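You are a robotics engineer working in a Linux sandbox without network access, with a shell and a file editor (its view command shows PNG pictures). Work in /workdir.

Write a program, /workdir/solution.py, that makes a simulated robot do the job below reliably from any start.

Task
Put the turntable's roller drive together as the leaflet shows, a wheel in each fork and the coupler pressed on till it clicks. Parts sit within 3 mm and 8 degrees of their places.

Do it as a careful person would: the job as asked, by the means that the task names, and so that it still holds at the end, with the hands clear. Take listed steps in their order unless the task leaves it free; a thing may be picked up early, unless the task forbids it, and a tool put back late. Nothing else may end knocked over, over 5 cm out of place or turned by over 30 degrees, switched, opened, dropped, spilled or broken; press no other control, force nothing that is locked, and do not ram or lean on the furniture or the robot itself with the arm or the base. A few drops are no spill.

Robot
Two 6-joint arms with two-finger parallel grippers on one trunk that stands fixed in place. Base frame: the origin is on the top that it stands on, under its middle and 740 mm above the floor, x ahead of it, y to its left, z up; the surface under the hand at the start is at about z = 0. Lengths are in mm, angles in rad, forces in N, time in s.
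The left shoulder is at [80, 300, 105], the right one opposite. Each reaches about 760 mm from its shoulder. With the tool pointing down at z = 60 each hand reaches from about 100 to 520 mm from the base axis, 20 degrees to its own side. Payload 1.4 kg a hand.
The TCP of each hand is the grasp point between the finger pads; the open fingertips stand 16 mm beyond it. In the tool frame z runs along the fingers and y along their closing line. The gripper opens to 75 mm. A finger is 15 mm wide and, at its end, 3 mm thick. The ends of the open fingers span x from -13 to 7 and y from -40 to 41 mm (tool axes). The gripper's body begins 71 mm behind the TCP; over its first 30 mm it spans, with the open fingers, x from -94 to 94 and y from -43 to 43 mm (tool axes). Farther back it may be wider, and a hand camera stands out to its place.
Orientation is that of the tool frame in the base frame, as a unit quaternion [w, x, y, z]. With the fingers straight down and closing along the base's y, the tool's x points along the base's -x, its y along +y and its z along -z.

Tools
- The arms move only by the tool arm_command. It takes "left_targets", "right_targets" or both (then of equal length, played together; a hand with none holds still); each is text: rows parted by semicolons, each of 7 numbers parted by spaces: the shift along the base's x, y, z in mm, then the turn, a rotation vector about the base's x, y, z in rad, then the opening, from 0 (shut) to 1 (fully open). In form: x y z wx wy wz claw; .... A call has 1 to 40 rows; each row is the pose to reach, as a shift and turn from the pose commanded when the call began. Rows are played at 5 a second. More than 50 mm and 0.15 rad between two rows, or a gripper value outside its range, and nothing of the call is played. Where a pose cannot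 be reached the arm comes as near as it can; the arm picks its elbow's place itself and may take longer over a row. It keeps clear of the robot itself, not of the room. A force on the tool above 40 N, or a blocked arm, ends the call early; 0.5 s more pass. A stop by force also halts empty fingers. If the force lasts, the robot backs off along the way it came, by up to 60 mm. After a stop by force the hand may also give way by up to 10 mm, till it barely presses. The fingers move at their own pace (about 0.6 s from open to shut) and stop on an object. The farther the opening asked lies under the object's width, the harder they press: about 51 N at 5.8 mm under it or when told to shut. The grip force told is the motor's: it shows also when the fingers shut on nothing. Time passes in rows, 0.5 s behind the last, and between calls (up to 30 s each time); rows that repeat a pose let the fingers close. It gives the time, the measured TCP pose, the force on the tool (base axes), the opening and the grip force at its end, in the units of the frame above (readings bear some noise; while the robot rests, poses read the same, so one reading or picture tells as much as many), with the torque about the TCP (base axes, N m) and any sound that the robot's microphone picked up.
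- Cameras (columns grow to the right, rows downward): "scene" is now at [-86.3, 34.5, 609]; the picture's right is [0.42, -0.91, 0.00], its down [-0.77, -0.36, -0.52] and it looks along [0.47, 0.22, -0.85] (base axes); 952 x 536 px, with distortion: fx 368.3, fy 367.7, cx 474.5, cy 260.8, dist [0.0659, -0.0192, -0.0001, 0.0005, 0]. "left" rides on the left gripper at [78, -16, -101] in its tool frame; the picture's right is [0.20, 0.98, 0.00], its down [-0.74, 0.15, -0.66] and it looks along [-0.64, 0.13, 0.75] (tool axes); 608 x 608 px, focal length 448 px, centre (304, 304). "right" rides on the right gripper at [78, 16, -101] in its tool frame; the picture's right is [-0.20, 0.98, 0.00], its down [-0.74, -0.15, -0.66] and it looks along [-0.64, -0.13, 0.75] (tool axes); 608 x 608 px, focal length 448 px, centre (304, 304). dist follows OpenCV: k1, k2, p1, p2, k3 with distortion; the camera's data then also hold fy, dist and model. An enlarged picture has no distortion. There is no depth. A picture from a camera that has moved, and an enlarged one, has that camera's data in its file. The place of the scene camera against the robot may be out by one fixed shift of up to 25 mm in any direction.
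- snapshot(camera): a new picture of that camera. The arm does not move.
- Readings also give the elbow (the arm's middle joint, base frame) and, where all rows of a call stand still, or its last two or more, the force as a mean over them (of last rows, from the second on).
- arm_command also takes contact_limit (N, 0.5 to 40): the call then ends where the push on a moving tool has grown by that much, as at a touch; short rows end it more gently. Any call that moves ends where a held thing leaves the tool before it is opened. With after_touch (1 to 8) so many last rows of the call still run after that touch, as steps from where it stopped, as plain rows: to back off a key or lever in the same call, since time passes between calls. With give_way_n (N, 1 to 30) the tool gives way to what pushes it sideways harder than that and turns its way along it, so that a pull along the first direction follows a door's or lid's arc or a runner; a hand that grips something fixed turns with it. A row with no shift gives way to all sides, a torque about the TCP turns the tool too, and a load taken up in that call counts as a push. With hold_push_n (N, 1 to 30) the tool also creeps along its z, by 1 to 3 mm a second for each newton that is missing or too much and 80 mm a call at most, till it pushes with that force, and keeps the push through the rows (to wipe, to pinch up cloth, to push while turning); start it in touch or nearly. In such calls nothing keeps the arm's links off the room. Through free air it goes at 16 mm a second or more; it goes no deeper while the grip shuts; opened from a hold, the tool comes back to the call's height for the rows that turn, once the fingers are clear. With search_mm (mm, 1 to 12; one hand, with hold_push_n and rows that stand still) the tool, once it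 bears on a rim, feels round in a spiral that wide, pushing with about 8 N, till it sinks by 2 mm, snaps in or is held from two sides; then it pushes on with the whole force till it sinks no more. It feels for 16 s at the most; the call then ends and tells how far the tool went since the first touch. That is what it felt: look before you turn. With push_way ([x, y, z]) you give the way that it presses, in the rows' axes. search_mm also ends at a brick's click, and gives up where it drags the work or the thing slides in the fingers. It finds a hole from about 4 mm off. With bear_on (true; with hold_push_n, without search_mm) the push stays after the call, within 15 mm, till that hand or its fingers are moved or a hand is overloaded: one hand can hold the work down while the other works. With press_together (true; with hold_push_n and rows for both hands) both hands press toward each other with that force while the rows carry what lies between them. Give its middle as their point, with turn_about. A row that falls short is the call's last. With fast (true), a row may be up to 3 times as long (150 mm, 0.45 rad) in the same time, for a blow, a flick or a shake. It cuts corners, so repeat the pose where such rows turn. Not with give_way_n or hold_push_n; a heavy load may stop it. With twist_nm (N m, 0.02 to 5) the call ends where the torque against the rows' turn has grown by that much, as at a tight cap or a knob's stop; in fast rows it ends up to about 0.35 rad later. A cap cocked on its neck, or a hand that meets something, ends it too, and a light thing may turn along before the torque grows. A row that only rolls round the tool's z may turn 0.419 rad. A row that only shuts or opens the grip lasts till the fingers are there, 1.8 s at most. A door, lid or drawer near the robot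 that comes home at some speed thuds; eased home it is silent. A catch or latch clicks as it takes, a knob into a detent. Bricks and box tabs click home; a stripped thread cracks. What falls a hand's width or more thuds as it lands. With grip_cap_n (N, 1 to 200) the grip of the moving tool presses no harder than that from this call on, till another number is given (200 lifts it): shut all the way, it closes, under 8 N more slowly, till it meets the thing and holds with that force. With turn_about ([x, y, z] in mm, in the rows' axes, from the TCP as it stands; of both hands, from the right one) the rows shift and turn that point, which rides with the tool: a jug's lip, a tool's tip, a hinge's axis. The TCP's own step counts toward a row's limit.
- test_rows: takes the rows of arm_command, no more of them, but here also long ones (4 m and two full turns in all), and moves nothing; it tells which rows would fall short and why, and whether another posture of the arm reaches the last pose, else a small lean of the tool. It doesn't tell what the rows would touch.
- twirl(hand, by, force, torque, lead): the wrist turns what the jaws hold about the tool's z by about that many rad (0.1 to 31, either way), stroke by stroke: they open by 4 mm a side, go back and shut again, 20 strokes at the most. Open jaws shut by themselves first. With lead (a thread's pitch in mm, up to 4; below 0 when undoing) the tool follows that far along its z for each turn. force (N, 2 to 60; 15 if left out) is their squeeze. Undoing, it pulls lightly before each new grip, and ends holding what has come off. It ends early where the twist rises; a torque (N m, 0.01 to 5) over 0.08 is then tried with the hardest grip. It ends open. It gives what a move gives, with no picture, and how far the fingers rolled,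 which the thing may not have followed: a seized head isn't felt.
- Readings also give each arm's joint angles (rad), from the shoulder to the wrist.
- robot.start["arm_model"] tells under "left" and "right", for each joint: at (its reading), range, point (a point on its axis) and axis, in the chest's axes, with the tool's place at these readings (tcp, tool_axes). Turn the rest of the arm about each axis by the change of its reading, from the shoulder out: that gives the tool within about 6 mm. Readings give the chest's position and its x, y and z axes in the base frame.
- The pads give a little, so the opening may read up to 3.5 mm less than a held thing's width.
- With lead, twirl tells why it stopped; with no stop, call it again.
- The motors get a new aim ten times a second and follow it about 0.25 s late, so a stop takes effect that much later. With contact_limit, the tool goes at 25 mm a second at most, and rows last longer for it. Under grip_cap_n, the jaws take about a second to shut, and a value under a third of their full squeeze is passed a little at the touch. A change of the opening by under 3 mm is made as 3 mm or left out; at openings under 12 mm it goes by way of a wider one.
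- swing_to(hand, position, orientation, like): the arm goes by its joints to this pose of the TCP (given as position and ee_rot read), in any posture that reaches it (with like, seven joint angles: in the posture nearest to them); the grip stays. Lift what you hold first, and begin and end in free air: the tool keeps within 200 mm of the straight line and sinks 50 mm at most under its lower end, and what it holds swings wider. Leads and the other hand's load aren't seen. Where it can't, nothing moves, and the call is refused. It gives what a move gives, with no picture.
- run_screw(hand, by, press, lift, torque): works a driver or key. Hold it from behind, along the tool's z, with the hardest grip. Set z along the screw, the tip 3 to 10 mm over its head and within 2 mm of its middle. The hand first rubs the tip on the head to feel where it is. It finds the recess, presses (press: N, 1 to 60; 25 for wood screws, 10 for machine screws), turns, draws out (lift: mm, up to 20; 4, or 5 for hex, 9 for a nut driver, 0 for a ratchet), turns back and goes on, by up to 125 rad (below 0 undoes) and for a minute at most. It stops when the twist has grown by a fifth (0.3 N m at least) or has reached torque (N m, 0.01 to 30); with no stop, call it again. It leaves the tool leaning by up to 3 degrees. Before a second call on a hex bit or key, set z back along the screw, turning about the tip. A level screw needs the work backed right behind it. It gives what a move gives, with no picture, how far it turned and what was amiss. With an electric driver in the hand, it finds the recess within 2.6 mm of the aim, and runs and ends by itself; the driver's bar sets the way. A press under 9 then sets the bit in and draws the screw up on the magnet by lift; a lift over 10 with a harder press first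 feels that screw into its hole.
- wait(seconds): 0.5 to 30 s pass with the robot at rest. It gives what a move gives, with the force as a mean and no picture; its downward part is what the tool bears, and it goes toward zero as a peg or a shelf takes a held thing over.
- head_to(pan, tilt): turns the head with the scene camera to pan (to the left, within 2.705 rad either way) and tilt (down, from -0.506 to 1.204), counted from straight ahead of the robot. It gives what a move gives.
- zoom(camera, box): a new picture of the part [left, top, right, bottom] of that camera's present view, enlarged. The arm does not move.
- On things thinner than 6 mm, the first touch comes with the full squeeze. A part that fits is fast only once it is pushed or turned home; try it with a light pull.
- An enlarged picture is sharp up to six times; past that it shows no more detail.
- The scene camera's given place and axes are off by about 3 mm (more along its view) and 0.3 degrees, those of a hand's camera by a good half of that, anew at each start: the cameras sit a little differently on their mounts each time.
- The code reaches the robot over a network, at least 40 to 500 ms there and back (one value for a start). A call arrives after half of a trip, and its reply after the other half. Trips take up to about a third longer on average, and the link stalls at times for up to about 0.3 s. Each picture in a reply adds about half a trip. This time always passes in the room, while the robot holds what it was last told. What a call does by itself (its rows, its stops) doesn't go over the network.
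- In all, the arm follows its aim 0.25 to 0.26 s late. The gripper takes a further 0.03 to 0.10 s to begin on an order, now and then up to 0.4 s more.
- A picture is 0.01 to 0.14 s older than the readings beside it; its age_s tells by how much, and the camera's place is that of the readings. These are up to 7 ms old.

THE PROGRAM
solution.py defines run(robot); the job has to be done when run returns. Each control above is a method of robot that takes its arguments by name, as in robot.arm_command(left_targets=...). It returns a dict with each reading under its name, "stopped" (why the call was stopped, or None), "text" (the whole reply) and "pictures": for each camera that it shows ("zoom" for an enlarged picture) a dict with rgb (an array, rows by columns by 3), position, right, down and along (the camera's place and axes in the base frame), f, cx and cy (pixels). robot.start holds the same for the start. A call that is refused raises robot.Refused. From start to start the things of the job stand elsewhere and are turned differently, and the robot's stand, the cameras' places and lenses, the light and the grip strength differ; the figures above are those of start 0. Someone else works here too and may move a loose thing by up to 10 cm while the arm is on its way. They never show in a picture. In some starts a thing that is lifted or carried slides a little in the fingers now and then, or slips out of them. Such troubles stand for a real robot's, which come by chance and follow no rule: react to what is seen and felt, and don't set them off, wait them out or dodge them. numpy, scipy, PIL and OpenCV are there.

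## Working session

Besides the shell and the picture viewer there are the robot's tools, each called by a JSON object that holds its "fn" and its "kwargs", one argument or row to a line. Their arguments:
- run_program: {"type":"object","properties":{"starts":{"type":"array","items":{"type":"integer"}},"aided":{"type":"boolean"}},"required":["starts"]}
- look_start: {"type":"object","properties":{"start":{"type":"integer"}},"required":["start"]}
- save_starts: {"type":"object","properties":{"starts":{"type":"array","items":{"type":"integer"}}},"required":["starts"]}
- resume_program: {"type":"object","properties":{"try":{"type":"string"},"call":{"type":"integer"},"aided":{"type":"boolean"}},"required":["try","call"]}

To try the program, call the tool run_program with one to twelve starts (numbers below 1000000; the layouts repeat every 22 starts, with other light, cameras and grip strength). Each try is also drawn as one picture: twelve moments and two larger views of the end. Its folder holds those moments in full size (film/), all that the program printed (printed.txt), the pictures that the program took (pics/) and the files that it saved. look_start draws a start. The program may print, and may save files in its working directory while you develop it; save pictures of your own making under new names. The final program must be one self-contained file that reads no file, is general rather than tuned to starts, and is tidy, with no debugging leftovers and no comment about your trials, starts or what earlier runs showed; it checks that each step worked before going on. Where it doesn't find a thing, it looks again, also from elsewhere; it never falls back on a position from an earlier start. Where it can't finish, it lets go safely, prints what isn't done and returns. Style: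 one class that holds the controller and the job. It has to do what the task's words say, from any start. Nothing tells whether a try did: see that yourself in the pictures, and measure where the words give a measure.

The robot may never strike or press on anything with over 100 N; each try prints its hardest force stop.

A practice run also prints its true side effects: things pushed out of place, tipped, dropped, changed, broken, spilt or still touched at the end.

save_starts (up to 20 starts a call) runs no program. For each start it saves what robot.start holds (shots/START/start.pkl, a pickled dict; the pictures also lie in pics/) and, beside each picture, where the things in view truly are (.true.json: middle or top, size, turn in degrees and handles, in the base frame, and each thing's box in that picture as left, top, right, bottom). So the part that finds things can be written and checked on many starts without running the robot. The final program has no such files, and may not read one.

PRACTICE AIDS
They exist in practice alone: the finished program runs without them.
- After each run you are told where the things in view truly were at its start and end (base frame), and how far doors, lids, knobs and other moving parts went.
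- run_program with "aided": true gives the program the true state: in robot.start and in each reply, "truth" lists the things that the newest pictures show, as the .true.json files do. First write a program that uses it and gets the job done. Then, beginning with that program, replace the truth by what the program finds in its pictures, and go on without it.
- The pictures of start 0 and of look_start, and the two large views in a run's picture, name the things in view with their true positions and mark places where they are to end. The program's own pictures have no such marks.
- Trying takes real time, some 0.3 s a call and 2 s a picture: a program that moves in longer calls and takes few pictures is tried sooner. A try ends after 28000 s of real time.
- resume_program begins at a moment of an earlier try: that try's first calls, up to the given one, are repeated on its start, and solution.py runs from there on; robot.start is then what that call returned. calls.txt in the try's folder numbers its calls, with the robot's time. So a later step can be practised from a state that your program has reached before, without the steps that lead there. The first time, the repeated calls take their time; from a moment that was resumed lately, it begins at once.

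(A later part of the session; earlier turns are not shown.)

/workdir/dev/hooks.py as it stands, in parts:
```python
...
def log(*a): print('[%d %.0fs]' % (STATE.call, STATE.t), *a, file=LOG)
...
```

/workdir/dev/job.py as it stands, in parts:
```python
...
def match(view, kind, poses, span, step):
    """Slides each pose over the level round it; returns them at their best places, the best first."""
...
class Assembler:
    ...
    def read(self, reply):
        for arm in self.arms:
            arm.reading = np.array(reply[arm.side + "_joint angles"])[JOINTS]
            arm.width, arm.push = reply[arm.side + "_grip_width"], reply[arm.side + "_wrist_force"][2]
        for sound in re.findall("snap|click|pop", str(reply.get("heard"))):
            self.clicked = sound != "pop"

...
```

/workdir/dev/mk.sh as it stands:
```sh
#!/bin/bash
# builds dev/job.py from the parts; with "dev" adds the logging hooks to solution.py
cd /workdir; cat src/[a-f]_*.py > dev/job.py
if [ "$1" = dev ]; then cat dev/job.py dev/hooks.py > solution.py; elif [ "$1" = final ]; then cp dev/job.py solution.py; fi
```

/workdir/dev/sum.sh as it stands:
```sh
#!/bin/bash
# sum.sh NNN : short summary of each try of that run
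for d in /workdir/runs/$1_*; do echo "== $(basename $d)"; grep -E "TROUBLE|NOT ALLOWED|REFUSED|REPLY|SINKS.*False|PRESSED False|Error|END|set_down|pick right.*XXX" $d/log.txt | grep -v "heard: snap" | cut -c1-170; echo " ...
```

```bash
cd /workdir && cat dev/hooks.py; cat dev/ed.py; ls runs | grep -E "start(1|23|45|67|4401|2201|3301|1101)$"; python - <<'E'
import os,re
for d in sorted(os.listdir('runs')):
    m=re.match(r'(\d+)_start(\d+)',d)
    if m and int(m[2])%22==1:
        p=f'runs/{d}/printed.txt'
        print(d, os.path.exists(f'runs/{d}/log.txt'), open(p).read()[:300].replace('\n',' | ') if os.path.exists(p) else None)
E
```

```text
# ======== development hooks (not part of the final program)
import os, time, traceback, pickle
np.set_printoptions(precision=2, suppress=True, linewidth=220)
LOG = open('log.txt', 'w', buffering=1); os.makedirs('ov', exist_ok=True)
STATE = Record(n=0, t=0, call=0, pic=0, truth=None, t0=time.time())
MAXTROUBLE = 12
DROPS_ON = 0
def log(*a): print('[%d %.0fs]' % (STATE.call, STATE.t), *a, file=LOG)
def pz(T): return '%s h%.1f t%s' % (T[:3, 3], heading(T), np.degrees(T[:2, 2]))
_fit, _make_view = fit, make_view
def make_view(picture, camera, white):
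    v = _make_view(picture, camera, white); v.call = STATE.call; j = STATE.job
    CAMS[v.call] = dict(camera=camera, white=white, plinth=j.plinth, guide=j.guide, leaflet=j.leaflet, arms={a.side: (tool_of(a), a.width, a.load and (a.load.kind.name, a.load.held)) for a in j.arms})
    return v
CAMS = {}
def overlay(views, kind, pose, tag):
    ims = []
    for v in views:
        im = np.ascontiguousarray(np.clip((v.rgb[..., ::-1] / 255.) ** .7 * 290, 0, 255).astype('uint8'))
        im[v.hidden > 0] = im[v.hidden > 0] * .8 + (40, 0, 0)
        for tone, pts, _ in outline(v, kind, pose, 3):
            for u in project(v, carry(pose, pts)): cv2.circle(im, tuple(np.int32(u * 16)), 10, (0, 255, 0), -1, cv2.LINE_AA, 4)
        cv2.putText(im, tag, (5, 20), 0, .6, (0, 255, 255), 2); ims.append(im)
    cv2.imwrite('ov/%04d_%s.jpg' % (views[-1].call, getattr(kind, 'name', 'whole').split()[-1]), np.hstack(ims))
BEST = {}
def fit(views, kind, pose, *a, **k):
    out = _fit(views, kind, pose, *a, **k); name = getattr(kind, 'name', 'whole')
    key = (views[-1].call, name)
    if out[1] > BEST.get(key, -1):
        BEST[key] = out[1]; overlay(views, kind, out[0], '%d %s %.2f' % (key[0], name, out[1]))
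        d = difference(out[0], pose)
        if out[1] > .25: log('   fit', name, '%.2f' % out[1], pz(out[0]), 'moved', d[:3], np.degrees(d[3:]))
    return out
_recognise = recognise
def recognise(view, kind, place, level):
    pose, support = _recognise(view, kind, place, level); log('   REC', kind.name, '%.2f' % support, pose[:3, 3].round(0)); return pose, support
class Spy:
    def __init__(s, r): s.r = r; s.start = r.start; s.Refused = r.Refused
    def __getattr__(s, name):
        def call(**k):
            STATE.call += 1
            try: r = getattr(s.r, name)(**k)
            except s.Refused as e: log('REFUSED', name, e); STATE.call -= 1; raise
            STATE.t = r.get('time_s', STATE.t)
            if r.get('truth'):
                STATE.truth = r['truth']; th = r['truth']['things'] if isinstance(r['truth'], dict) else r['truth']
                txt = ' '.join('%s%s%d/%d' % (t['name'].split()[-1][:3], [int(x) for x in t['centre']], t['yaw'], t['tilt']) for t in th if t['name'] not in ('leaflet', 'wheel rest'))
                if name == 'snapshot': log('   TRUTH', txt)
            extra = [l for l in r['text'].split('\n') if l and not l.startswith(('time_s', 'left_', 'right_', 'chest', 'head pan', 'left joints', 'right joints'))] if name not in ('snapshot', 'zoom') and name != 'test_rows' else []
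            if extra or r.get('stopped'): log('   REPLY', name, r.get('stopped'), extra)
            STATE.last = r if 'time_s' in r else getattr(STATE, 'last', None)
            return r
        return call
def wrap(name, show=None):
    f = getattr(Assembler, name)
    def g(self, *a, **k):
        if not show: log(name, *[getattr(x, 'side', None) or getattr(x, 'name', None) or (x if np.isscalar(x) else '') for x in a])
        try: r = f(self, *a, **k)
        except RuntimeError as e:
            if not getattr(e, 'seen', 0):
                log('!! TROUBLE in', name, e); e.seen = 1; STATE.n += name != 'look_at'
                if STATE.n > MAXTROUBLE: raise KeyboardInterrupt
            raise
        if show: show(self, r, *a, **k)
        return r
    setattr(Assembler, name, g)
for n in ('park', 'find_plinth', 'find', 'pick', 'release', 'set_down', 'fetch', 'insert', 'press', 'calibrate', 'descend', 'withdraw', 'look_at', 'check', 'inspect'): wrap(n)
wrap('allowed', lambda self, r, arm, p: r == len(p) or log('   NOT ALLOWED', r, len(p), p[r]))
def show_ease(self, r, arm, goal):
    log('   ease', arm.side[0], 'err', (inv(goal @ PINCH) @ tool_of(arm) @ PINCH)[:3, 3] * [1, 1, -1], 'dq', (-r * 1e3).round(0), 'trim', (arm.trim * 1e3).round(0), 'F', STATE.last[arm.side + '_wrist_force'])
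wrap('ease', show_ease)
def show_follow(self, r, arm, postures, pace=30):
    d = difference(tool_of(arm) @ PINCH, tool_of(arm, np.array(postures[-1])) @ PINCH)
    log('   follow', arm.side[0], (tool_of(arm) @ PINCH)[:3, 3], 'err', d[:3], 'dq', ((posture_of(arm) - postures[-1]) * 1e3).round(0), 'F', STATE.last[arm.side + '_wrist_force'], 'w', arm.width)
wrap('follow', show_follow)
wrap('grip', lambda self, r, arm, o, **k: log('grip', arm.side, o, '->', arm.width, STATE.last[arm.side + '_gripper_force']))
wrap('visit', lambda self, r, arm, tools, *a, **k: log('   visit', arm.side, 'lean %.0f' % lean(tools[r]), 'q', posture_of(arm)))
wrap('bother', lambda self, r, arm, *a: log('   bother', arm.side, '%.1f' % r))
def peek(self, tag):
    if False: log('PEEK', tag); self.robot.snapshot(camera=self.main.side)
_grip = Assembler.grip
def grip(self, arm, opening, **k):
    if opening == 32: peek(self, 'before release')
    _grip(self, arm, opening, **k)
    if opening == 32: peek(self, 'opened')
Assembler.grip = grip
wrap('see_load', lambda self, r, arm, view: log('   held', arm.load.held[:3, 3], np.degrees(difference(arm.load.held @ DOWN, np.eye(4))[3:]), 'skew %.1f' % skew(arm.load.kind, arm.load.held)))
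wrap('see_plinth', lambda self, r, arm, **k: log('   bias', np.degrees(arm.bias), 'plinth', pz(self.plinth)))
wrap('check', lambda self, r, kind, n: log('SEATED' if r else 'TROUBLE NOT SEATED', kind.name, n, 'guide h%.1f' % heading(self.guide)))
wrap('press', lambda self, r, arm, goal: log('PRESSED', r, 'F', arm.push))
wrap('sinks', lambda self, r, arm, goal, h, l: (log('SINKS', h, r, '%.1f' % (tool_of(arm) - goal)[2, 3]), peek(self, 'sunk')))
_descend = Assembler.descend
def descend(self, arm, aim, stages):
    def aim2():
        g = aim(); log('   AIM', (inv(g @ PINCH) @ tool_of(arm) @ PINCH)[:3, 3] * [1, 1, -1], np.degrees(difference(tool_of(arm), g)[3:])); return g
    return _descend(self, arm, aim2, stages)
Assembler.descend = descend
RNG = np.random.default_rng(int(time.time() * 1e6) % 2**31 + os.getpid())
_drive = Assembler.drive
DROPPED = []
def drive(self, arm, postures):
    import inspect as I
    stack = [f.function for f in I.stack()]
    if arm.load and len(DROPPED) < DROPS_ON and 'follow' in stack and 'set_down' not in stack and DROPPED.count(arm.load.kind.name) < (2 if arm.load.kind is WHEEL else 1):
        p = {'wheel': 1 / 70, 'coupler': 1 / 22, 'roller guide': 1 / 50}[arm.load.kind.name]
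        hit = np.nonzero(RNG.random(len(postures)) < p)[0]
        if len(hit):
            _drive(self, arm, postures[:hit[0] + 1]); DROPPED.append(arm.load.kind.name)
            log('DROP TROUBLE', arm.load.kind.name, (tool_of(arm) @ arm.load.held)[:3, 3], 'plinth', self.plinth[:2, 3])
            load, arm.load = arm.load, None
            _grip(self, arm, load.kind.width + 6); arm.load = load
            _grip(self, arm, 0)
            postures = postures[hit[0]:]
    _drive(self, arm, postures)
Assembler.drive = drive
FAKE_SLIP = 0
_find_plinth = Assembler.find_plinth
def find_plinth(self):
    _find_plinth(self)
    if FAKE_SLIP and not getattr(STATE, 'faked', 0):
        STATE.faked = 1; a = RNG.uniform(0.6, 2.4); r = RNG.uniform(45, 65); s = shift(r * np.cos(a), r * np.sin(a))
        self.scene_error = s @ self.scene_error; blind = int(os.getcwd()[-1]) % 2
        log('TROUBLE FAKE SLIP', s[:2, 3], 'blind', blind)
        if blind: self.watch_plinth = lambda view: None
Assembler.find_plinth = find_plinth
def run(robot):
    if 'arm_model' not in robot.start or robot.start['time_s'] > 0:
        now = robot.start; R = eval(open('/workdir/dev/resume.txt').read()); spy = Spy(robot)
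        spy.start = pickle.load(open('/workdir/shots/%d/start.pkl' % R['start'], 'rb')); job = Assembler(spy); STATE.job = job; job.read(now)
        job.seated = set(R['seated']); job.unsure = False
        for a in job.arms:
            a.opening = 75; job.steps_to(a, a.reading[None]); job.grip(a, 75)
    else: job = Assembler(Spy(robot)); STATE.job = job
    try: job.run()
    except KeyboardInterrupt: print('dev stop')
    except Exception: log(traceback.format_exc()); raise
    finally:
        pickle.dump(CAMS, open('cams.pkl', 'wb')); log('END real %.0f s, cpu %.0f' % (time.time() - STATE.t0, time.process_time()))
def sub(f,a,b):
    f={'a':'src/a_geometry.py','b':'src/b_vision.py','c':'src/c_arms.py','d':'src/d_control.py','e':'src/e_seeing.py','f':'src/f_job.py','h':'dev/hooks.py'}.get(f,f)
    f='/workdir/'+f; s=open(f).read(); assert s.count(a)==1,(f,a,s.count(a)); open(f,'w').write(s.replace(a,b))
def cut(f,a,b,new):
    """replace from the start of a up to (not including) b"""
    f={'a':'src/a_geometry.py','b':'src/b_vision.py','c':'src/c_arms.py','d':'src/d_control.py','e':'src/e_seeing.py','f':'src/f_job.py','h':'dev/hooks.py'}.get(f,f)
    f='/workdir/'+f; s=open(f).read(); assert s.count(a)==1,(f,a,s.count(a)); i=s.index(a); j=s.index(b,i+len(a)) if b else len(s); open(f,'w').write(s[:i]+new+s[j:])
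002_start1
004_start1
005_start1
011_start1
012_start1
013_start1
014_start1
015_start1
016_start1
018_start1
019_start1
020_start1
021_start1
022_start1
023_start1
024_start1
025_start1
036_start2201
041_start4401
042_start4401
002_start1 False None
004_start1 False 2.28 times; it has an f, cx and cy of its own | dict_keys(['stopped', 'text', '2.28 times; it has an f, cx and cy of its own', 'truth', 'pictures']) | {'position': array([-88.1,  52.8, 617.3]), 'right': array([ 0.5917, -0.8062,  0.    ]), 'down': array([-0.6434, -0.4722, -0.6025]), 'along': array([ 0.48
005_start1 False /workdir/runs/005_start1 ['.link', 'solution.py', 'printed.txt', 'pics'] | time_s: 1.2 | left_position: [189.7, 629.9, 163.4] | left_ee_rot: [0.002, -0.003, 1.0, 0.013] | left_wrist_force: [-0.4, -2.7, -1.7] | left_ft_torque: [-0.02, -0.03, -0.01] | left_grip_width: 75.0 | left_gripper_force: 0.0 | left_joint angle
011_start1 True no loose roller guide is to be seen | no loose roller guide is to be seen | no loose roller guide is to be seen | no loose roller guide is to be seen | no loose roller guide is to be seen | no loose roller guide is to be seen | no loose roller guide is to be seen | no loose roller guide is to be seen | no loose rol
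012_start1 True roller guide 0 support 0.8206388206388207 [-0.24  0.06 -0.77 -0.17 -0.03 -2.61] | wheel 0 support 0.6352941176470588 [ 2.65 -2.54 -3.3   2.96  1.64 -1.63] | the wheel is not to be made out in the fingers | the left arm has no clear posture for its next step | dev stop | 
013_start1 True roller guide 0 support 0.8257575757575758 [-0.08  0.47 -0.05 -0.19  0.15  0.03] | wheel 0 support 0.58 [ 1.58 -3.75 -0.73 15.01 -1.32 -2.02] | the left hand has no way to grasp the wheel | the hand does not come to its mark | dev stop | 
014_start1 False 
015_start1 True roller guide 0 support 0.8208955223880597 [-0.04 -0.37 -0.2  -0.17  0.06 -0.08] | wheel 0 support 0.5617529880478087 [-0.23  0.31 -0.24  8.69 -1.06  0.59] | wheel 1 support 0.6532258064516129 [-0.14 -0.44 -0.6   9.04  0.06  0.06] | the wheel is no longer where it was seen | the wheel is no longer where it w
016_start1 True the roller guide is no longer where it was seen | no loose roller guide is to be seen | dev stop | 
018_start1 True the hand does not come to its mark | the hand does not come to its mark | the hand does not come to its mark | the hand does not come to its mark | the hand does not come to its mark | dev stop | 
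019_start1 False {'stopped': None, 'text': "left hand would fall short: row 1, 2 (row 1: the arm would meet the robot's body; short by 35.0 mm and 0.279 rad; no clear posture reaches the last pose from here)", 'left hand would fall short': "row 1, 2 (row 1: the arm would meet the robot's body; short by 35.0 mm and 0
020_start1 True Trying again, as the left hand has no way to grasp the wheel. | Trying again, as the left hand has no way to grasp the wheel. | Trying again, as the left hand has no way to grasp the wheel. | Trying again, as the left hand has no way to grasp the wheel. | Trying again, as the left hand has no way to grasp t
021_start1 False 
022_start1 True Trying again, as the plinth is not where it was seen. | Trying again, as no loose wheel is to be seen. | Trying again, as no loose wheel is to be seen. | Trying again, as no loose wheel is to be seen. | Trying again, as no loose wheel is to be seen. | dev stop | 
023_start1 False 
024_start1 True Trying again, as the left arm was stopped: out of reach. | Trying again, as the left arm was stopped: out of reach. | Trying again, as the left arm was stopped: out of reach. | 
025_start1 True Trying again, as the left arm was stopped: out of reach. | Trying again, as the hand does not come to its mark. | 
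026_start111 False Trying again, as the left arm was stopped: out of reach. | Trying again, as the left arm was stopped: out of reach. | 
033_start133 True Trying again, as the roller guide slipped out of the fingers. | Trying again, as the wheel slipped out of the fingers. | Trying again, as the coupler slipped out of the fingers. | 
034_start155 False 
036_start2201 False Trying again, as the wheel slipped out of the fingers. | Trying again, as the left arm was stopped: out of reach. | Trying again, as the wheel slipped out of the fingers. | Trying again, as the coupler is no longer where it was seen. | 
037_start2223 False Trying again, as the roller guide is no longer where it was seen. | Trying again, as something is in the way of the left hand. | 
039_start155 True Trying again, as the plinth is not where it was seen. | 
039_start2223 True Trying again, as the wheel slipped out of the fingers. | Trying again, as the wheel is no longer where it was seen. | 
041_start4401 False Trying again, as the wheel slipped out of the fingers. | Trying again, as something is in the way of the left hand. | Trying again, as the wheel slipped out of the fingers. | 
042_start4401 True Trying again, as the plinth is not where it was seen. | 
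045_start6601 False Trying again, as the hand does not come to its mark. | Trying again, as the left arm was stopped: out of reach. | 
```

```bash
cd /workdir && cp -r src dev/src_045 && cat src/[a-f]_*.py | cmp - dev/final_045.py && dev/mk.sh dev && wc -l solution.py && python -c "print([(s,s%22) for s in (6601,2201,2223,111,4401,7701)])"
```

```text
1483 solution.py
[(6601, 1), (2201, 1), (2223, 1), (111, 1), (4401, 1), (7701, 1)]
```

{"fn": "run_program", "kwargs": {
  "starts": [6601,2201,2223,111,4401,7701],
  "aided": true
}}

```text
start 6601: the program ran to its end; ended at 506 s after 418 calls; force stops 0; side effects: none; picture: runs/046_start6601/film.png
truly, at the start (base frame, mm): turntable plinth middle [323.0, 360.0, 30.0], turned -80.0 degrees; roller guide middle [353.0, 619.0, 8.0], turned 25.0 degrees; turntable wheel middle [308.0, 21.0, 11.0], turned 44.0 degrees; turntable wheel middle [206.0, 163.0, 11.0], turned -41.0 degrees; drive coupler middle [394.0, 78.0, 9.0], turned 179.0 degrees; wheel rest middle [232.0, 15.0, 4.0], turned -90.0 degrees
truly, at the end (base frame, mm): turntable plinth middle [323.0, 360.0, 30.0], turned -80.0 degrees; roller guide middle [339.0, 364.0, 42.0], turned -80.0 degrees; turntable wheel middle [402.0, 375.0, 45.0], turned -170.0 degrees; turntable wheel middle [295.0, 285.0, 45.0], turned 70.0 degrees; turntable wheel middle [271.0, 422.0, 45.0], turned -50.0 degrees; drive coupler middle [323.0, 360.0, 60.0], turned 160.0 degrees; wheel rest middle [232.0, 15.0, 4.0], turned -90.0 degrees; leaflet middle [589.0, 344.0, 133.0], turned -89.0 degrees
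Trying again, as the left arm was stopped: out of reach.
Trying again, as the wheel slipped out of the fingers.

start 2201: the program ran to its end; ended at 481 s after 445 calls; force stops 0; side effects: none; picture: runs/046_start2201/film.png
truly, at the start (base frame, mm): turntable plinth middle [323.0, 360.0, 30.0], turned -80.0 degrees; roller guide middle [353.0, 619.0, 8.0], turned 25.0 degrees; turntable wheel middle [308.0, 21.0, 11.0], turned 44.0 degrees; turntable wheel middle [206.0, 163.0, 11.0], turned -41.0 degrees; drive coupler middle [394.0, 78.0, 9.0], turned 179.0 degrees; wheel rest middle [232.0, 15.0, 4.0], turned -90.0 degrees
truly, at the end (base frame, mm): turntable plinth middle [323.0, 360.0, 30.0], turned -80.0 degrees; roller guide middle [312.0, 373.0, 42.0], turned 40.0 degrees; turntable wheel middle [401.0, 375.0, 45.0], turned -170.0 degrees; turntable wheel middle [295.0, 285.0, 45.0], turned -110.0 degrees; turntable wheel middle [271.0, 422.0, 45.0], turned -50.0 degrees; drive coupler middle [323.0, 360.0, 60.0], turned 160.0 degrees; wheel rest middle [232.0, 15.0, 4.0], turned -90.0 degrees; leaflet middle [589.0, 344.0, 133.0], turned -89.0 degrees
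Trying again, as the left arm was stopped: out of reach.
Trying again, as the left arm was stopped: out of reach.

start 2223: the program ran to its end; ended at 548 s after 485 calls; force stops 0; side effects: none; picture: runs/046_start2223/film.png
truly, at the start (base frame, mm): turntable plinth middle [323.0, 360.0, 30.0], turned -80.0 degrees; roller guide middle [353.0, 619.0, 8.0], turned 25.0 degrees; turntable wheel middle [308.0, 21.0, 11.0], turned 44.0 degrees; turntable wheel middle [206.0, 163.0, 11.0], turned -41.0 degrees; drive coupler middle [394.0, 78.0, 9.0], turned 179.0 degrees; wheel rest middle [232.0, 15.0, 4.0], turned -90.0 degrees
truly, at the end (base frame, mm): turntable plinth middle [323.0, 360.0, 30.0], turned -80.0 degrees; roller guide middle [339.0, 364.0, 42.0], turned -78.0 degrees; turntable wheel middle [401.0, 377.0, 45.0], turned -168.0 degrees; turntable wheel middle [298.0, 285.0, 45.0], turned 72.0 degrees; turntable wheel middle [268.0, 420.0, 45.0], turned -47.0 degrees; drive coupler middle [323.0, 360.0, 60.0], turned 161.0 degrees; wheel rest middle [232.0, 15.0, 4.0], turned -90.0 degrees; leaflet middle [589.0, 344.0, 133.0], turned -89.0 degrees
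Trying again, as something is in the way of the left hand.
Trying again, as the wheel slipped out of the fingers.
Trying again, as the wheel is no longer where it was seen.

start 111: the program ran to its end; ended at 545 s after 380 calls; force stops 0; side effects: none; picture: runs/046_start111/film.png
truly, at the start (base frame, mm): turntable plinth middle [323.0, 360.0, 30.0], turned -80.0 degrees; roller guide middle [353.0, 619.0, 8.0], turned 25.0 degrees; turntable wheel middle [308.0, 21.0, 11.0], turned 44.0 degrees; turntable wheel middle [206.0, 163.0, 11.0], turned -41.0 degrees; drive coupler middle [394.0, 78.0, 9.0], turned 179.0 degrees; wheel rest middle [232.0, 15.0, 4.0], turned -90.0 degrees
truly, at the end (base frame, mm): turntable plinth middle [323.0, 360.0, 30.0], turned -80.0 degrees; roller guide middle [339.0, 363.0, 42.0], turned -80.0 degrees; turntable wheel middle [402.0, 373.0, 45.0], turned -170.0 degrees; turntable wheel middle [295.0, 285.0, 45.0], turned -110.0 degrees; turntable wheel middle [272.0, 422.0, 45.0], turned -50.0 degrees; drive coupler middle [323.0, 360.0, 60.0], turned 160.0 degrees; wheel rest middle [232.0, 15.0, 4.0], turned -90.0 degrees; leaflet middle [589.0, 344.0, 133.0], turned -89.0 degrees
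Trying again, as something is in the way of the left hand.
Trying again, as the wheel slipped out of the fingers.

start 4401: the program ran to its end; ended at 531 s after 481 calls; force stops 0; side effects: none; picture: runs/046_start4401/film.png
truly, at the start (base frame, mm): turntable plinth middle [323.0, 360.0, 30.0], turned -80.0 degrees; roller guide middle [353.0, 619.0, 8.0], turned 25.0 degrees; turntable wheel middle [308.0, 21.0, 11.0], turned 44.0 degrees; turntable wheel middle [206.0, 163.0, 11.0], turned -41.0 degrees; drive coupler middle [394.0, 78.0, 9.0], turned 179.0 degrees; wheel rest middle [232.0, 15.0, 4.0], turned -90.0 degrees
truly, at the end (base frame, mm): turntable plinth middle [323.0, 360.0, 30.0], turned -80.0 degrees; roller guide middle [312.0, 373.0, 42.0], turned 40.0 degrees; turntable wheel middle [402.0, 373.0, 45.0], turned -170.0 degrees; turntable wheel middle [295.0, 284.0, 45.0], turned -110.0 degrees; turntable wheel middle [271.0, 422.0, 45.0], turned -50.0 degrees; drive coupler middle [323.0, 360.0, 60.0], turned 161.0 degrees; wheel rest middle [232.0, 15.0, 4.0], turned -90.0 degrees; leaflet middle [589.0, 344.0, 133.0], turned -89.0 degrees
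Trying again, as the wheel is no longer where it was seen.
Trying again, as the left arm was stopped: out of reach.
Trying again, as the left arm was stopped: out of reach.
Trying again, as the left arm was stopped: out of reach.
Trying again, as the left arm was stopped: out of reach.

start 7701: the program ran to its end; ended at 564 s after 387 calls; force stops 0; side effects: none; picture: runs/046_start7701/film.png
truly, at the start (base frame, mm): turntable plinth middle [323.0, 360.0, 30.0], turned -80.0 degrees; roller guide middle [353.0, 619.0, 8.0], turned 25.0 degrees; turntable wheel middle [308.0, 21.0, 11.0], turned 44.0 degrees; turntable wheel middle [206.0, 163.0, 11.0], turned -41.0 degrees; drive coupler middle [394.0, 78.0, 9.0], turned 179.0 degrees; wheel rest middle [232.0, 15.0, 4.0], turned -90.0 degrees
truly, at the end (base frame, mm): turntable plinth middle [323.0, 360.0, 30.0], turned -80.0 degrees; roller guide middle [312.0, 373.0, 42.0], turned 39.0 degrees; turntable wheel middle [402.0, 372.0, 45.0], turned -171.0 degrees; turntable wheel middle [294.0, 285.0, 45.0], turned -112.0 degrees; turntable wheel middle [272.0, 422.0, 45.0], turned -51.0 degrees; drive coupler middle [323.0, 360.0, 60.0], turned 160.0 degrees; wheel rest middle [232.0, 15.0, 4.0], turned -90.0 degrees; leaflet middle [589.0, 344.0, 133.0], turned -89.0 degrees
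```

```bash
cd /workdir && dev/sum.sh 046; for s in 6601 2223; do echo "=== $s"; grep -n -B32 -A3 -E "TROUBLE in (reach|descend|pick|ease|follow)" runs/046_start$s/log.txt | grep -vE "   fit|TRUTH" | cut -c1-230 | head -60; done
```

```text
== 046_start111
[221 320s]    NOT ALLOWED 29 36 [-0.97 -0.05  2.35  1.11  1.56 -0.01]
[222 320s]    NOT ALLOWED 31 36 [-0.85 -0.01  2.39  1.05  1.72  0.14]
[223 320s]    NOT ALLOWED 28 36 [-1.11 -0.05  2.31  1.18  1.46 -0.2 ]
[228 327s]    NOT ALLOWED 31 36 [-0.68 -0.09  2.44  1.05  1.86  0.33]
[229 327s]    NOT ALLOWED 29 36 [-0.97 -0.05  2.35  1.13  1.56 -0.01]
[230 327s]    NOT ALLOWED 29 36 [-1.24  0.02  2.32  1.18  1.32 -0.36]
[231 327s]    NOT ALLOWED 30 36 [-0.85  0.01  2.38  1.07  1.72  0.16]
[232 327s]    NOT ALLOWED 28 36 [-1.12 -0.05  2.31  1.19  1.45 -0.19]
[238 338s] !! TROUBLE in descend something is in the way of the left hand
[256 358s] set_down left
[263 374s]    REPLY arm_command stopped in row 3 (left hand): the held thing left the tool; the commanded pose is now the measured one ['stopped in row 3 (left hand): the
[264 375s] !! TROUBLE in follow the wheel slipped out of the fingers
[380 545s] END real 576 s, cpu 69
   seated: 7 looks: 4 eases: 26 last: [375 534s]    TRUTH pli[323, 360, 30]-80/0 gui[339, 363, 42]-80/0 whe[402, 373, 45]-170/0 whe[295, 285, 45]-110/126 whe[272, 422, 45]-50/0 cou[323, 360, 60]160/0
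== 046_start2201
[181 201s] !! TROUBLE in visit the left arm has no clear posture for its next step
[197 212s]    NOT ALLOWED 18 28 [-0.99  0.23  1.56  1.36  1.57  1.34]
[198 212s]    NOT ALLOWED 25 28 [-1.04  0.25  1.52  1.37  1.57  1.57]
[260 280s]    NOT ALLOWED 28 36 [-0.98 -0.07  2.32  1.17  1.59 -0.03]
[270 287s]    REPLY arm_command None ["left hand out of reach, approached as far as the arm can: row 2 (row 2: the arm would meet the robot's body; short by 7.0 mm and 0.
[271 289s] !! TROUBLE in follow the left arm was stopped: out of reach
[277 294s]    NOT ALLOWED 28 36 [-1.12 -0.06  2.32  1.19  1.46 -0.2 ]
[278 294s]    NOT ALLOWED 31 36 [-0.68 -0.1   2.45  1.04  1.86  0.34]
[279 294s]    NOT ALLOWED 28 36 [-0.97 -0.08  2.33  1.18  1.56 -0.01]
[280 294s]    NOT ALLOWED 29 36 [-1.23  0.02  2.33  1.17  1.32 -0.38]
[281 294s]    NOT ALLOWED 30 36 [-0.84 -0.    2.39  1.06  1.72  0.16]
[291 303s]    REPLY arm_command None ["left hand out of reach, approached as far as the arm can: row 2 (row 2: the arm would meet the robot's body; short by 4.0 mm and 0.
[292 304s] !! TROUBLE in follow the left arm was stopped: out of reach
[298 309s]    NOT ALLOWED 28 36 [-1.11 -0.05  2.32  1.19  1.44 -0.18]
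[314 323s] set_down left
[445 480s] END real 598 s, cpu 100
   seated: 7 looks: 6 eases: 22 last: [440 471s]    TRUTH pli[323, 360, 30]-80/0 gui[312, 373, 42]40/0 whe[295, 285, 45]-110/18 whe[271, 422, 45]-50/1 cou[323, 360, 60]160/0
== 046_start2223
[194 220s]    NOT ALLOWED 18 28 [-1.01  0.23  1.56  1.35  1.57  1.32]
[195 220s]    NOT ALLOWED 25 28 [-1.06  0.25  1.52  1.37  1.57  1.55]
[219 248s]    NOT ALLOWED 29 36 [-0.96 -0.05  2.35  1.11  1.57 -0.02]
[224 252s]    NOT ALLOWED 31 36 [-0.84 -0.01  2.4   1.06  1.71  0.15]
[225 252s]    NOT ALLOWED 28 36 [-1.11 -0.06  2.32  1.19  1.46 -0.21]
[226 252s]    NOT ALLOWED 29 36 [-0.67 -0.13  2.41  1.11  1.88  0.32]
[227 252s]    NOT ALLOWED 28 36 [-0.97 -0.08  2.33  1.18  1.57 -0.02]
[228 252s]    NOT ALLOWED 29 36 [-1.23  0.02  2.32  1.17  1.34 -0.38]
[234 260s] !! TROUBLE in descend something is in the way of the left hand
[240 264s]    NOT ALLOWED 28 36 [-1.11 -0.05  2.32  1.19  1.46 -0.2 ]
[241 264s]    NOT ALLOWED 30 36 [-0.84  0.    2.39  1.06  1.7   0.16]
[255 277s] set_down left
[298 329s]    REPLY arm_command stopped in row 20 (left hand): the held thing left the tool; the commanded pose is now the measured one ['stopped in row 20 (left hand): t
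[299 330s] !! TROUBLE in follow the wheel slipped out of the fingers
[305 337s] TROUBLE NOT SEATED wheel 2 guide h1.8
[309 343s] TROUBLE NOT SEATED wheel 2 guide h2.0
[321 356s] !! TROUBLE in pick the wheel is no longer where it was seen
[349 383s] set_down left
[485 548s] END real 638 s, cpu 94
   seated: 9 looks: 4 eases: 26 last: [480 538s]    TRUTH pli[323, 360, 30]-80/0 gui[339, 364, 42]-78/0 whe[401, 377, 45]-168/0 whe[298, 285, 45]72/162 whe[268, 420, 45]-47/0 cou[323, 360, 60]161/0
== 046_start4401
[221 260s]    NOT ALLOWED 19 36 [-0.81  0.05  1.97  1.09  1.74  1.33]
[222 260s]    NOT ALLOWED 19 36 [-0.8   0.17  1.83  1.25  1.76  1.45]
[230 272s] !! TROUBLE in pick the wheel is no longer where it was seen
[267 308s]    NOT ALLOWED 29 36 [-0.97 -0.05  2.34  1.11  1.58 -0.03]
[277 316s]    REPLY arm_command None ["left hand out of reach, approached as far as the arm can: row 2 (row 2: the arm would meet the robot's body; short by 8.0 mm and 0.
[278 317s] !! TROUBLE in follow the left arm was stopped: out of reach
[284 322s]    NOT ALLOWED 28 36 [-1.11 -0.06  2.32  1.19  1.45 -0.2 ]
[294 330s]    REPLY arm_command None ["left hand out of reach, approached as far as the arm can: row 2 (row 2: the arm would meet the robot's body; short by 11.0 mm and 0
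[295 331s] !! TROUBLE in follow the left arm was stopped: out of reach
[301 336s]    NOT ALLOWED 28 36 [-0.98 -0.07  2.32  1.18  1.57 -0.02]
[302 336s]    NOT ALLOWED 29 36 [-1.23  0.02  2.32  1.17  1.31 -0.35]
[312 343s]    REPLY arm_command None ["left hand out of reach, approached as far as the arm can: row 1 (row 1: the arm would meet the robot's body; short by 4.0 mm and 0.
[313 344s] !! TROUBLE in follow the left arm was stopped: out of reach
[319 349s]    NOT ALLOWED 28 36 [-1.1  -0.06  2.32  1.19  1.43 -0.18]
[329 357s]    REPLY arm_command None ["left hand out of reach, approached as far as the arm can: row 2 (row 2: the arm would meet the robot's body; short by 8.0 mm and 0.
[330 358s] !! TROUBLE in follow the left arm was stopped: out of reach
[349 373s] set_down left
[481 531s] END real 630 s, cpu 94
   seated: 7 looks: 4 eases: 29 last: [476 522s]    TRUTH pli[323, 360, 30]-80/0 gui[312, 373, 42]40/0 whe[402, 373, 45]-170/0 whe[295, 284, 45]-110/0 whe[271, 422, 45]-50/0 cou[323, 360, 60]161/0
== 046_start6601
[189 225s]    NOT ALLOWED 18 28 [-0.96  0.23  1.56  1.35  1.57  1.37]
[190 225s]    NOT ALLOWED 25 28 [-1.01  0.25  1.52  1.37  1.57  1.61]
[215 254s]    NOT ALLOWED 28 36 [-0.97 -0.07  2.32  1.17  1.59 -0.03]
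[225 263s]    REPLY arm_command None ["left hand out of reach, approached as far as the arm can: row 2 (row 2: the arm would meet the robot's body; short by 7.0 mm and 0.
[226 265s] !! TROUBLE in follow the left arm was stopped: out of reach
[232 270s]    NOT ALLOWED 28 36 [-1.11 -0.05  2.32  1.19  1.46 -0.19]
[233 270s]    NOT ALLOWED 31 36 [-0.68 -0.1   2.45  1.04  1.86  0.34]
[234 270s]    NOT ALLOWED 28 36 [-0.99 -0.07  2.32  1.18  1.59 -0.03]
[235 270s]    NOT ALLOWED 29 36 [-1.24  0.02  2.32  1.17  1.34 -0.37]
[236 270s]    NOT ALLOWED 29 36 [-0.85 -0.04  2.35  1.13  1.72  0.15]
[241 275s]    NOT ALLOWED 28 36 [-1.11 -0.05  2.31  1.19  1.45 -0.19]
[242 275s]    NOT ALLOWED 31 36 [-0.68 -0.1   2.45  1.04  1.87  0.34]
[252 285s] set_down left
[295 339s]    REPLY arm_command stopped in row 19 (left hand): the held thing left the tool; the commanded pose is now the measured one ['stopped in row 19 (left hand): t
[296 340s] !! TROUBLE in follow the wheel slipped out of the fingers
[302 347s] TROUBLE NOT SEATED wheel 2 guide h-0.0
[306 353s] TROUBLE NOT SEATED wheel 2 guide h0.1
[418 506s] END real 573 s, cpu 78
   seated: 9 looks: 4 eases: 24 last: [413 496s]    TRUTH pli[323, 360, 30]-80/0 gui[339, 364, 42]-80/0 whe[402, 375, 45]-170/0 whe[295, 285, 45]70/167 whe[271, 422, 45]-50/0 cou[323, 360, 60]160/0
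== 046_start7701
[220 312s]    NOT ALLOWED 28 36 [-0.97 -0.08  2.32  1.17  1.58 -0.02]
[221 312s]    NOT ALLOWED 30 36 [-0.84 -0.    2.38  1.05  1.72  0.14]
[222 312s]    NOT ALLOWED 28 36 [-1.11 -0.05  2.31  1.18  1.46 -0.21]
[223 312s]    NOT ALLOWED 30 36 [-0.67 -0.09  2.44  1.04  1.87  0.32]
[224 312s]    NOT ALLOWED 29 36 [-1.23  0.03  2.32  1.17  1.34 -0.39]
[229 318s]    NOT ALLOWED 28 36 [-0.97 -0.07  2.32  1.18  1.59 -0.03]
[230 318s]    NOT ALLOWED 31 36 [-0.84 -0.    2.39  1.07  1.7   0.14]
[231 318s]    NOT ALLOWED 31 36 [-0.67 -0.09  2.44  1.05  1.86  0.33]
[232 318s]    NOT ALLOWED 28 36 [-1.11 -0.05  2.31  1.2   1.45 -0.2 ]
[242 334s] set_down left
[387 564s] END real 608 s, cpu 78
   seated: 7 looks: 5 eases: 23 last: [382 552s]    TRUTH pli[323, 360, 30]-80/0 gui[312, 373, 42]39/0 whe[402, 372, 45]-171/17 whe[294, 285, 45]-112/0 whe[272, 422, 45]-51/1 cou[323, 360, 60]160/0
=== 6601
420-[209 251s]    visit left lean 0 q [-0.88 -0.49  2.17  1.46  1.57 -0.09]
423-[211 251s]    REC wheel 0.26 [318. 445.  64.]
427-[212 251s]    REC wheel 0.00 [167. 371. 166.]
430-[213 251s]    REC wheel 0.99 [127. 400.  12.]
431-[213 251s] park right
432-[213 251s]    bother left 39.3
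433-[213 251s]    bother right inf
434-[213 251s] pick left wheel  
435-[214 254s] grip left 35 -> 35.1 0.1
436-[215 254s]    NOT ALLOWED 28 36 [-0.97 -0.07  2.32  1.17  1.59 -0.03]
437-[217 257s]    follow l [127.43 400.06  61.11] err [ 0.34 -0.1  -0.23] dq [ 3.  0.  1. -1.  1.  3.] F [-0.7, -0.6, 0.7] w 35.1
438-[217 257s]    visit left lean 18 q [-0.83 -0.11  2.23  1.3   1.71  0.16]
442-[219 257s]    REC wheel 0.99 [124. 399.  12.]
443-[221 260s]    follow l [125.07 397.81  62.15] err [ 0.72 -0.96  0.27] dq [ 3.  1. -1.  3. -4.  2.] F [0.5, 0.9, -0.3] w 35.1
444-[221 260s]    visit left lean 18 q [-0.84 -0.11  2.23  1.31  1.7   0.16]
445-[221 260s] descend left  
447-[222 260s]    AIM [12.96  7.78 47.86] [-0.2  -0.03 -0.3 ]
448-[223 262s]    follow l [123.92 398.73  33.8 ] err [-0.26  0.71 -0.06] dq [-2.  2. -1. -1.  2. -3.] F [-1.0, -0.1, 0.5] w 35.1
450-[224 262s]    AIM [ 5.94  3.28 20.89] [ 0.06  0.04 -0.03]
451-[225 263s]    REPLY arm_command None ["left hand out of reach, approached as far as the arm can: row 2 (row 2: the arm would meet the robot's body; short by 7.0 mm and 0.0 rad)"]
452:[226 265s] !! TROUBLE in follow the left arm was stopped: out of reach
453-[226 265s] withdraw
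454-[228 267s]    follow l [124.99 399.26  69.56] err [ 0.43 -0.51  0.7 ] dq [ 3. -6. -0.  2.  0.  7.] F [0.7, -0.4, -0.9] w 35.1
455-[228 267s] fetch wheel 
--
535-[274 313s]    REC wheel 0.35 [306. 292.  28.]
536-[275 313s]    REC wheel 0.24 [317. 404.  45.]
538-[276 313s]    REC wheel 0.91 [343. 173.   4.]
539-[276 313s] park right
540-[276 313s]    bother left 1.2
541-[276 313s]    bother right 93.0
542-[276 313s] pick left wheel  
543-[277 317s] grip left 35 -> 35.5 0.0
544-[279 321s]    follow l [335.94 172.18  62.92] err [-2.26  1.21  1.83] dq [ -2. -14.  11.  -0.  -3.   2.] F [-1.6, 1.2, -0.6] w 35.5
545-[279 321s]    visit left lean 1 q [ 0.44  0.32  1.65  1.18  1.57 -0.05]
548-[281 321s]    REC wheel 1.00 [342. 170.   8.]
549-[283 324s]    follow l [342.24 169.55  63.39] err [ 0.3  -0.38  2.38] dq [  1. -11.   3.  -4.   2.   2.] F [-1.3, -0.4, -0.6] w 35.5
550-[283 324s]    visit left lean 0 q [ 0.44  0.32  1.65  1.16  1.57 -0.07]
551-[283 324s] descend left  
553-[284 324s]    AIM [ 0.57 -0.11 52.97] [-0.03 -0.4   0.1 ]
554-[285 325s]    follow l [343.53 169.01  35.26] err [ 0.45 -0.16  2.56] dq [-1. -5. -4.  5. -2. -1.] F [-0.2, 0.0, -0.1] w 35.5
556-[286 325s]    AIM [-1.12 -0.2  24.82] [-0.24 -0.3  -0.1 ]
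557-[287 327s]    follow l [343.37 170.55  12.08] err [0.62 0.88 1.4 ] dq [-2. -6.  2. -1.  2. -2.] F [-0.5, -0.7, -0.1] w 35.5
558-[289 330s]    ease l err [-0.01 -0.23  0.64] dq [ 0. -1. -1.  2. -2. -3.] trim [ 0. -4.  0.  0.  0.  0.] F [-0.8, 0.4, -0.2]
560-[290 330s]    AIM [-1.06 -0.91  0.67] [-0.12 -0.04 -0.35]
561-[291 332s] grip left 0 -> 20.7 21.3
562-[292 334s]    follow l [341.52 169.99  52.39] err [-1.1   0.52 -1.07] dq [-0.  1.  4.  0. -0.  0.] F [-1.3, 0.2, -1.0] w 20.7
564-[293 334s]    held [ 1.93  0.11 12.06] [   2.36   -0.01 -179.54] skew 1.7
565-[293 334s] insert wheel 2
566-[295 339s]    REPLY arm_command stopped in row 19 (left hand): the held thing left the tool; the commanded pose is now the measured one ['stopped in row 19 (left hand): the held thing left the tool; the commanded pose is now t
567:[296 340s] !! TROUBLE in follow the wheel slipped out of the fingers
568-[296 340s] withdraw
569-[298 343s]    follow l [343.36 135.31  97.73] err [-1.06  0.1  -0.77] dq [ 1.  5. -3.  7.  0. -0.] F [-0.9, 0.7, -1.2] w 0.0
570-[298 343s] inspect wheel 2
=== 2223
427-[216 245s]    REC wheel 0.27 [246. 380.  82.]
430-[217 245s]    REC wheel 1.00 [126. 400.  12.]
431-[217 245s] park right
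432-[217 245s]    bother left 39.2
433-[217 245s]    bother right inf
434-[217 245s] pick left wheel  
435-[218 248s] grip left 35 -> 35.0 0.1
436-[219 248s]    NOT ALLOWED 29 36 [-0.96 -0.05  2.35  1.11  1.57 -0.02]
437-[221 252s]    follow l [125.88 399.8   61.76] err [-0.28 -0.88  0.44] dq [ 3. -8.  4.  1.  1.  3.] F [-0.7, 1.4, 1.3] w 35.0
438-[221 252s]    visit left lean 18 q [-0.83 -0.12  2.24  1.3   1.71  0.15]
441-[223 252s]    REC wheel 1.00 [124. 398.  12.]
442-[224 252s]    NOT ALLOWED 31 36 [-0.84 -0.01  2.4   1.06  1.71  0.15]
443-[225 252s]    NOT ALLOWED 28 36 [-1.11 -0.06  2.32  1.19  1.46 -0.21]
444-[226 252s]    NOT ALLOWED 29 36 [-0.67 -0.13  2.41  1.11  1.88  0.32]
445-[227 252s]    NOT ALLOWED 28 36 [-0.97 -0.08  2.33  1.18  1.57 -0.02]
446-[228 252s]    NOT ALLOWED 29 36 [-1.23  0.02  2.32  1.17  1.34 -0.38]
447-[230 257s]    follow l [123.62 398.69  64.77] err [-0.16  0.33  0.08] dq [-5. -2. -0. -1. -3. -7.] F [0.2, 0.5, 1.5] w 35.0
448-[230 257s]    visit left lean 25 q [-0.72 -0.07  2.23  1.34  1.83  0.32]
449-[230 257s] descend left  
451-[231 257s]    AIM [12.49 17.12 44.88] [ 0.14 -0.4  -0.21]
452-[232 258s]    follow l [123.43 398.04  36.56] err [-0.47 -0.34 -0.34] dq [-2. -3.  3. -2. -1. -1.] F [0.0, -0.1, 0.7] w 35.0
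454-[233 258s]    AIM [ 6.12  7.43 19.8 ] [ 0.18 -0.12 -0.01]
455-[234 260s]    follow l [123.59 398.33  23.26] err [-0.21 -0.14  8.8 ] dq [ -2. -22. -19.  40.  -2.  -2.] F [0.3, 0.8, 14.3] w 34.6
456:[234 260s] !! TROUBLE in descend something is in the way of the left hand
457-[234 260s] withdraw
458-[235 261s]    follow l [123.59 397.51  73.74] err [-0.   -0.82  0.49] dq [ 4. -4.  1.  2. -0.  4.] F [-0.4, 0.3, -1.6] w 35.0
459-[235 261s] fetch wheel 
--
532-[278 304s]    REC wheel 0.26 [301. 394.  59.]
535-[279 304s]    REC wheel 0.90 [341. 172.   6.]
536-[279 304s] park right
537-[279 304s]    bother left 1.3
538-[279 304s]    bother right 93.0
539-[279 304s] pick left wheel  
540-[280 307s] grip left 35 -> 35.2 0.0
541-[282 311s]    follow l [336.21 170.03  63.21] err [-1.41 -0.72  2.15] dq [ -1. -14.   9.  -4.  -9.   2.] F [1.6, 0.0, 0.9] w 35.2
542-[282 311s]    visit left lean 1 q [ 0.44  0.32  1.66  1.17  1.56 -0.05]
545-[284 311s]    REC wheel 0.99 [341. 169.   8.]
546-[286 313s]    follow l [341.18 168.38  62.24] err [-0.05 -0.21  1.21] dq [ 4. -5.  1. -1.  6.  3.] F [-3.2, 1.8, -0.1] w 35.2
547-[286 313s]    visit left lean 0 q [ 0.45  0.32  1.65  1.15  1.58 -0.06]
548-[286 313s] descend left  
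550-[287 313s]    AIM [-0.29 -0.65 52.2 ] [ 0.17 -0.44  0.24]
551-[288 315s]    follow l [341.07 168.72  34.92] err [-0.43 -0.17  2.42] dq [ -1. -14.   7.  -4.  -3.   1.] F [0.3, -0.3, 0.9] w 35.2
553-[289 315s]    AIM [-0.69 -1.34 24.37] [-0.49 -0.62 -0.28]
554-[290 316s]    follow l [341.29 170.32  12.62] err [0.08 0.16 1.87] dq [ 1. -8.  2.  0.  3.  1.] F [-1.2, 0.4, 1.9] w 35.2
555-[292 320s]    ease l err [ 0.69 -0.13  0.46] dq [-0. -2.  2.  2. -1. -2.] trim [ 0. -4.  0.  0.  0.  0.] F [-0.6, -0.3, -0.2]
557-[293 320s]    AIM [ 0.38  0.32 -0.06] [-0.    0.13 -0.04]
558-[294 322s] grip left 0 -> 20.9 20.6
559-[295 323s]    follow l [339.83 170.67  52.55] err [-0.69  0.67 -0.5 ] dq [-1.  4. -2.  5. -0.  0.] F [0.5, 0.3, -0.5] w 20.9
561-[296 323s]    held [ 0.01  0.18 11.71] [   0.28   -0.   -179.97] skew 0.2
562-[296 323s] insert wheel 2
563-[298 329s]    REPLY arm_command stopped in row 20 (left hand): the held thing left the tool; the commanded pose is now the measured one ['stopped in row 20 (left hand): the held thing left the tool; the commanded pose is now t
564:[299 330s] !! TROUBLE in follow the wheel slipped out of the fingers
565-[299 330s] withdraw
566-[301 333s]    follow l [342.28 146.83  97.74] err [-1.04  0.45 -0.76] dq [ 0. -0.  3.  1.  0. -2.] F [0.3, -0.7, -1.0] w 1.0
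567-[301 333s] inspect wheel 2
--
583-[309 343s] TROUBLE NOT SEATED wheel 2 guide h2.0
584-[309 343s] fetch wheel 
585-[309 343s] find wheel
```

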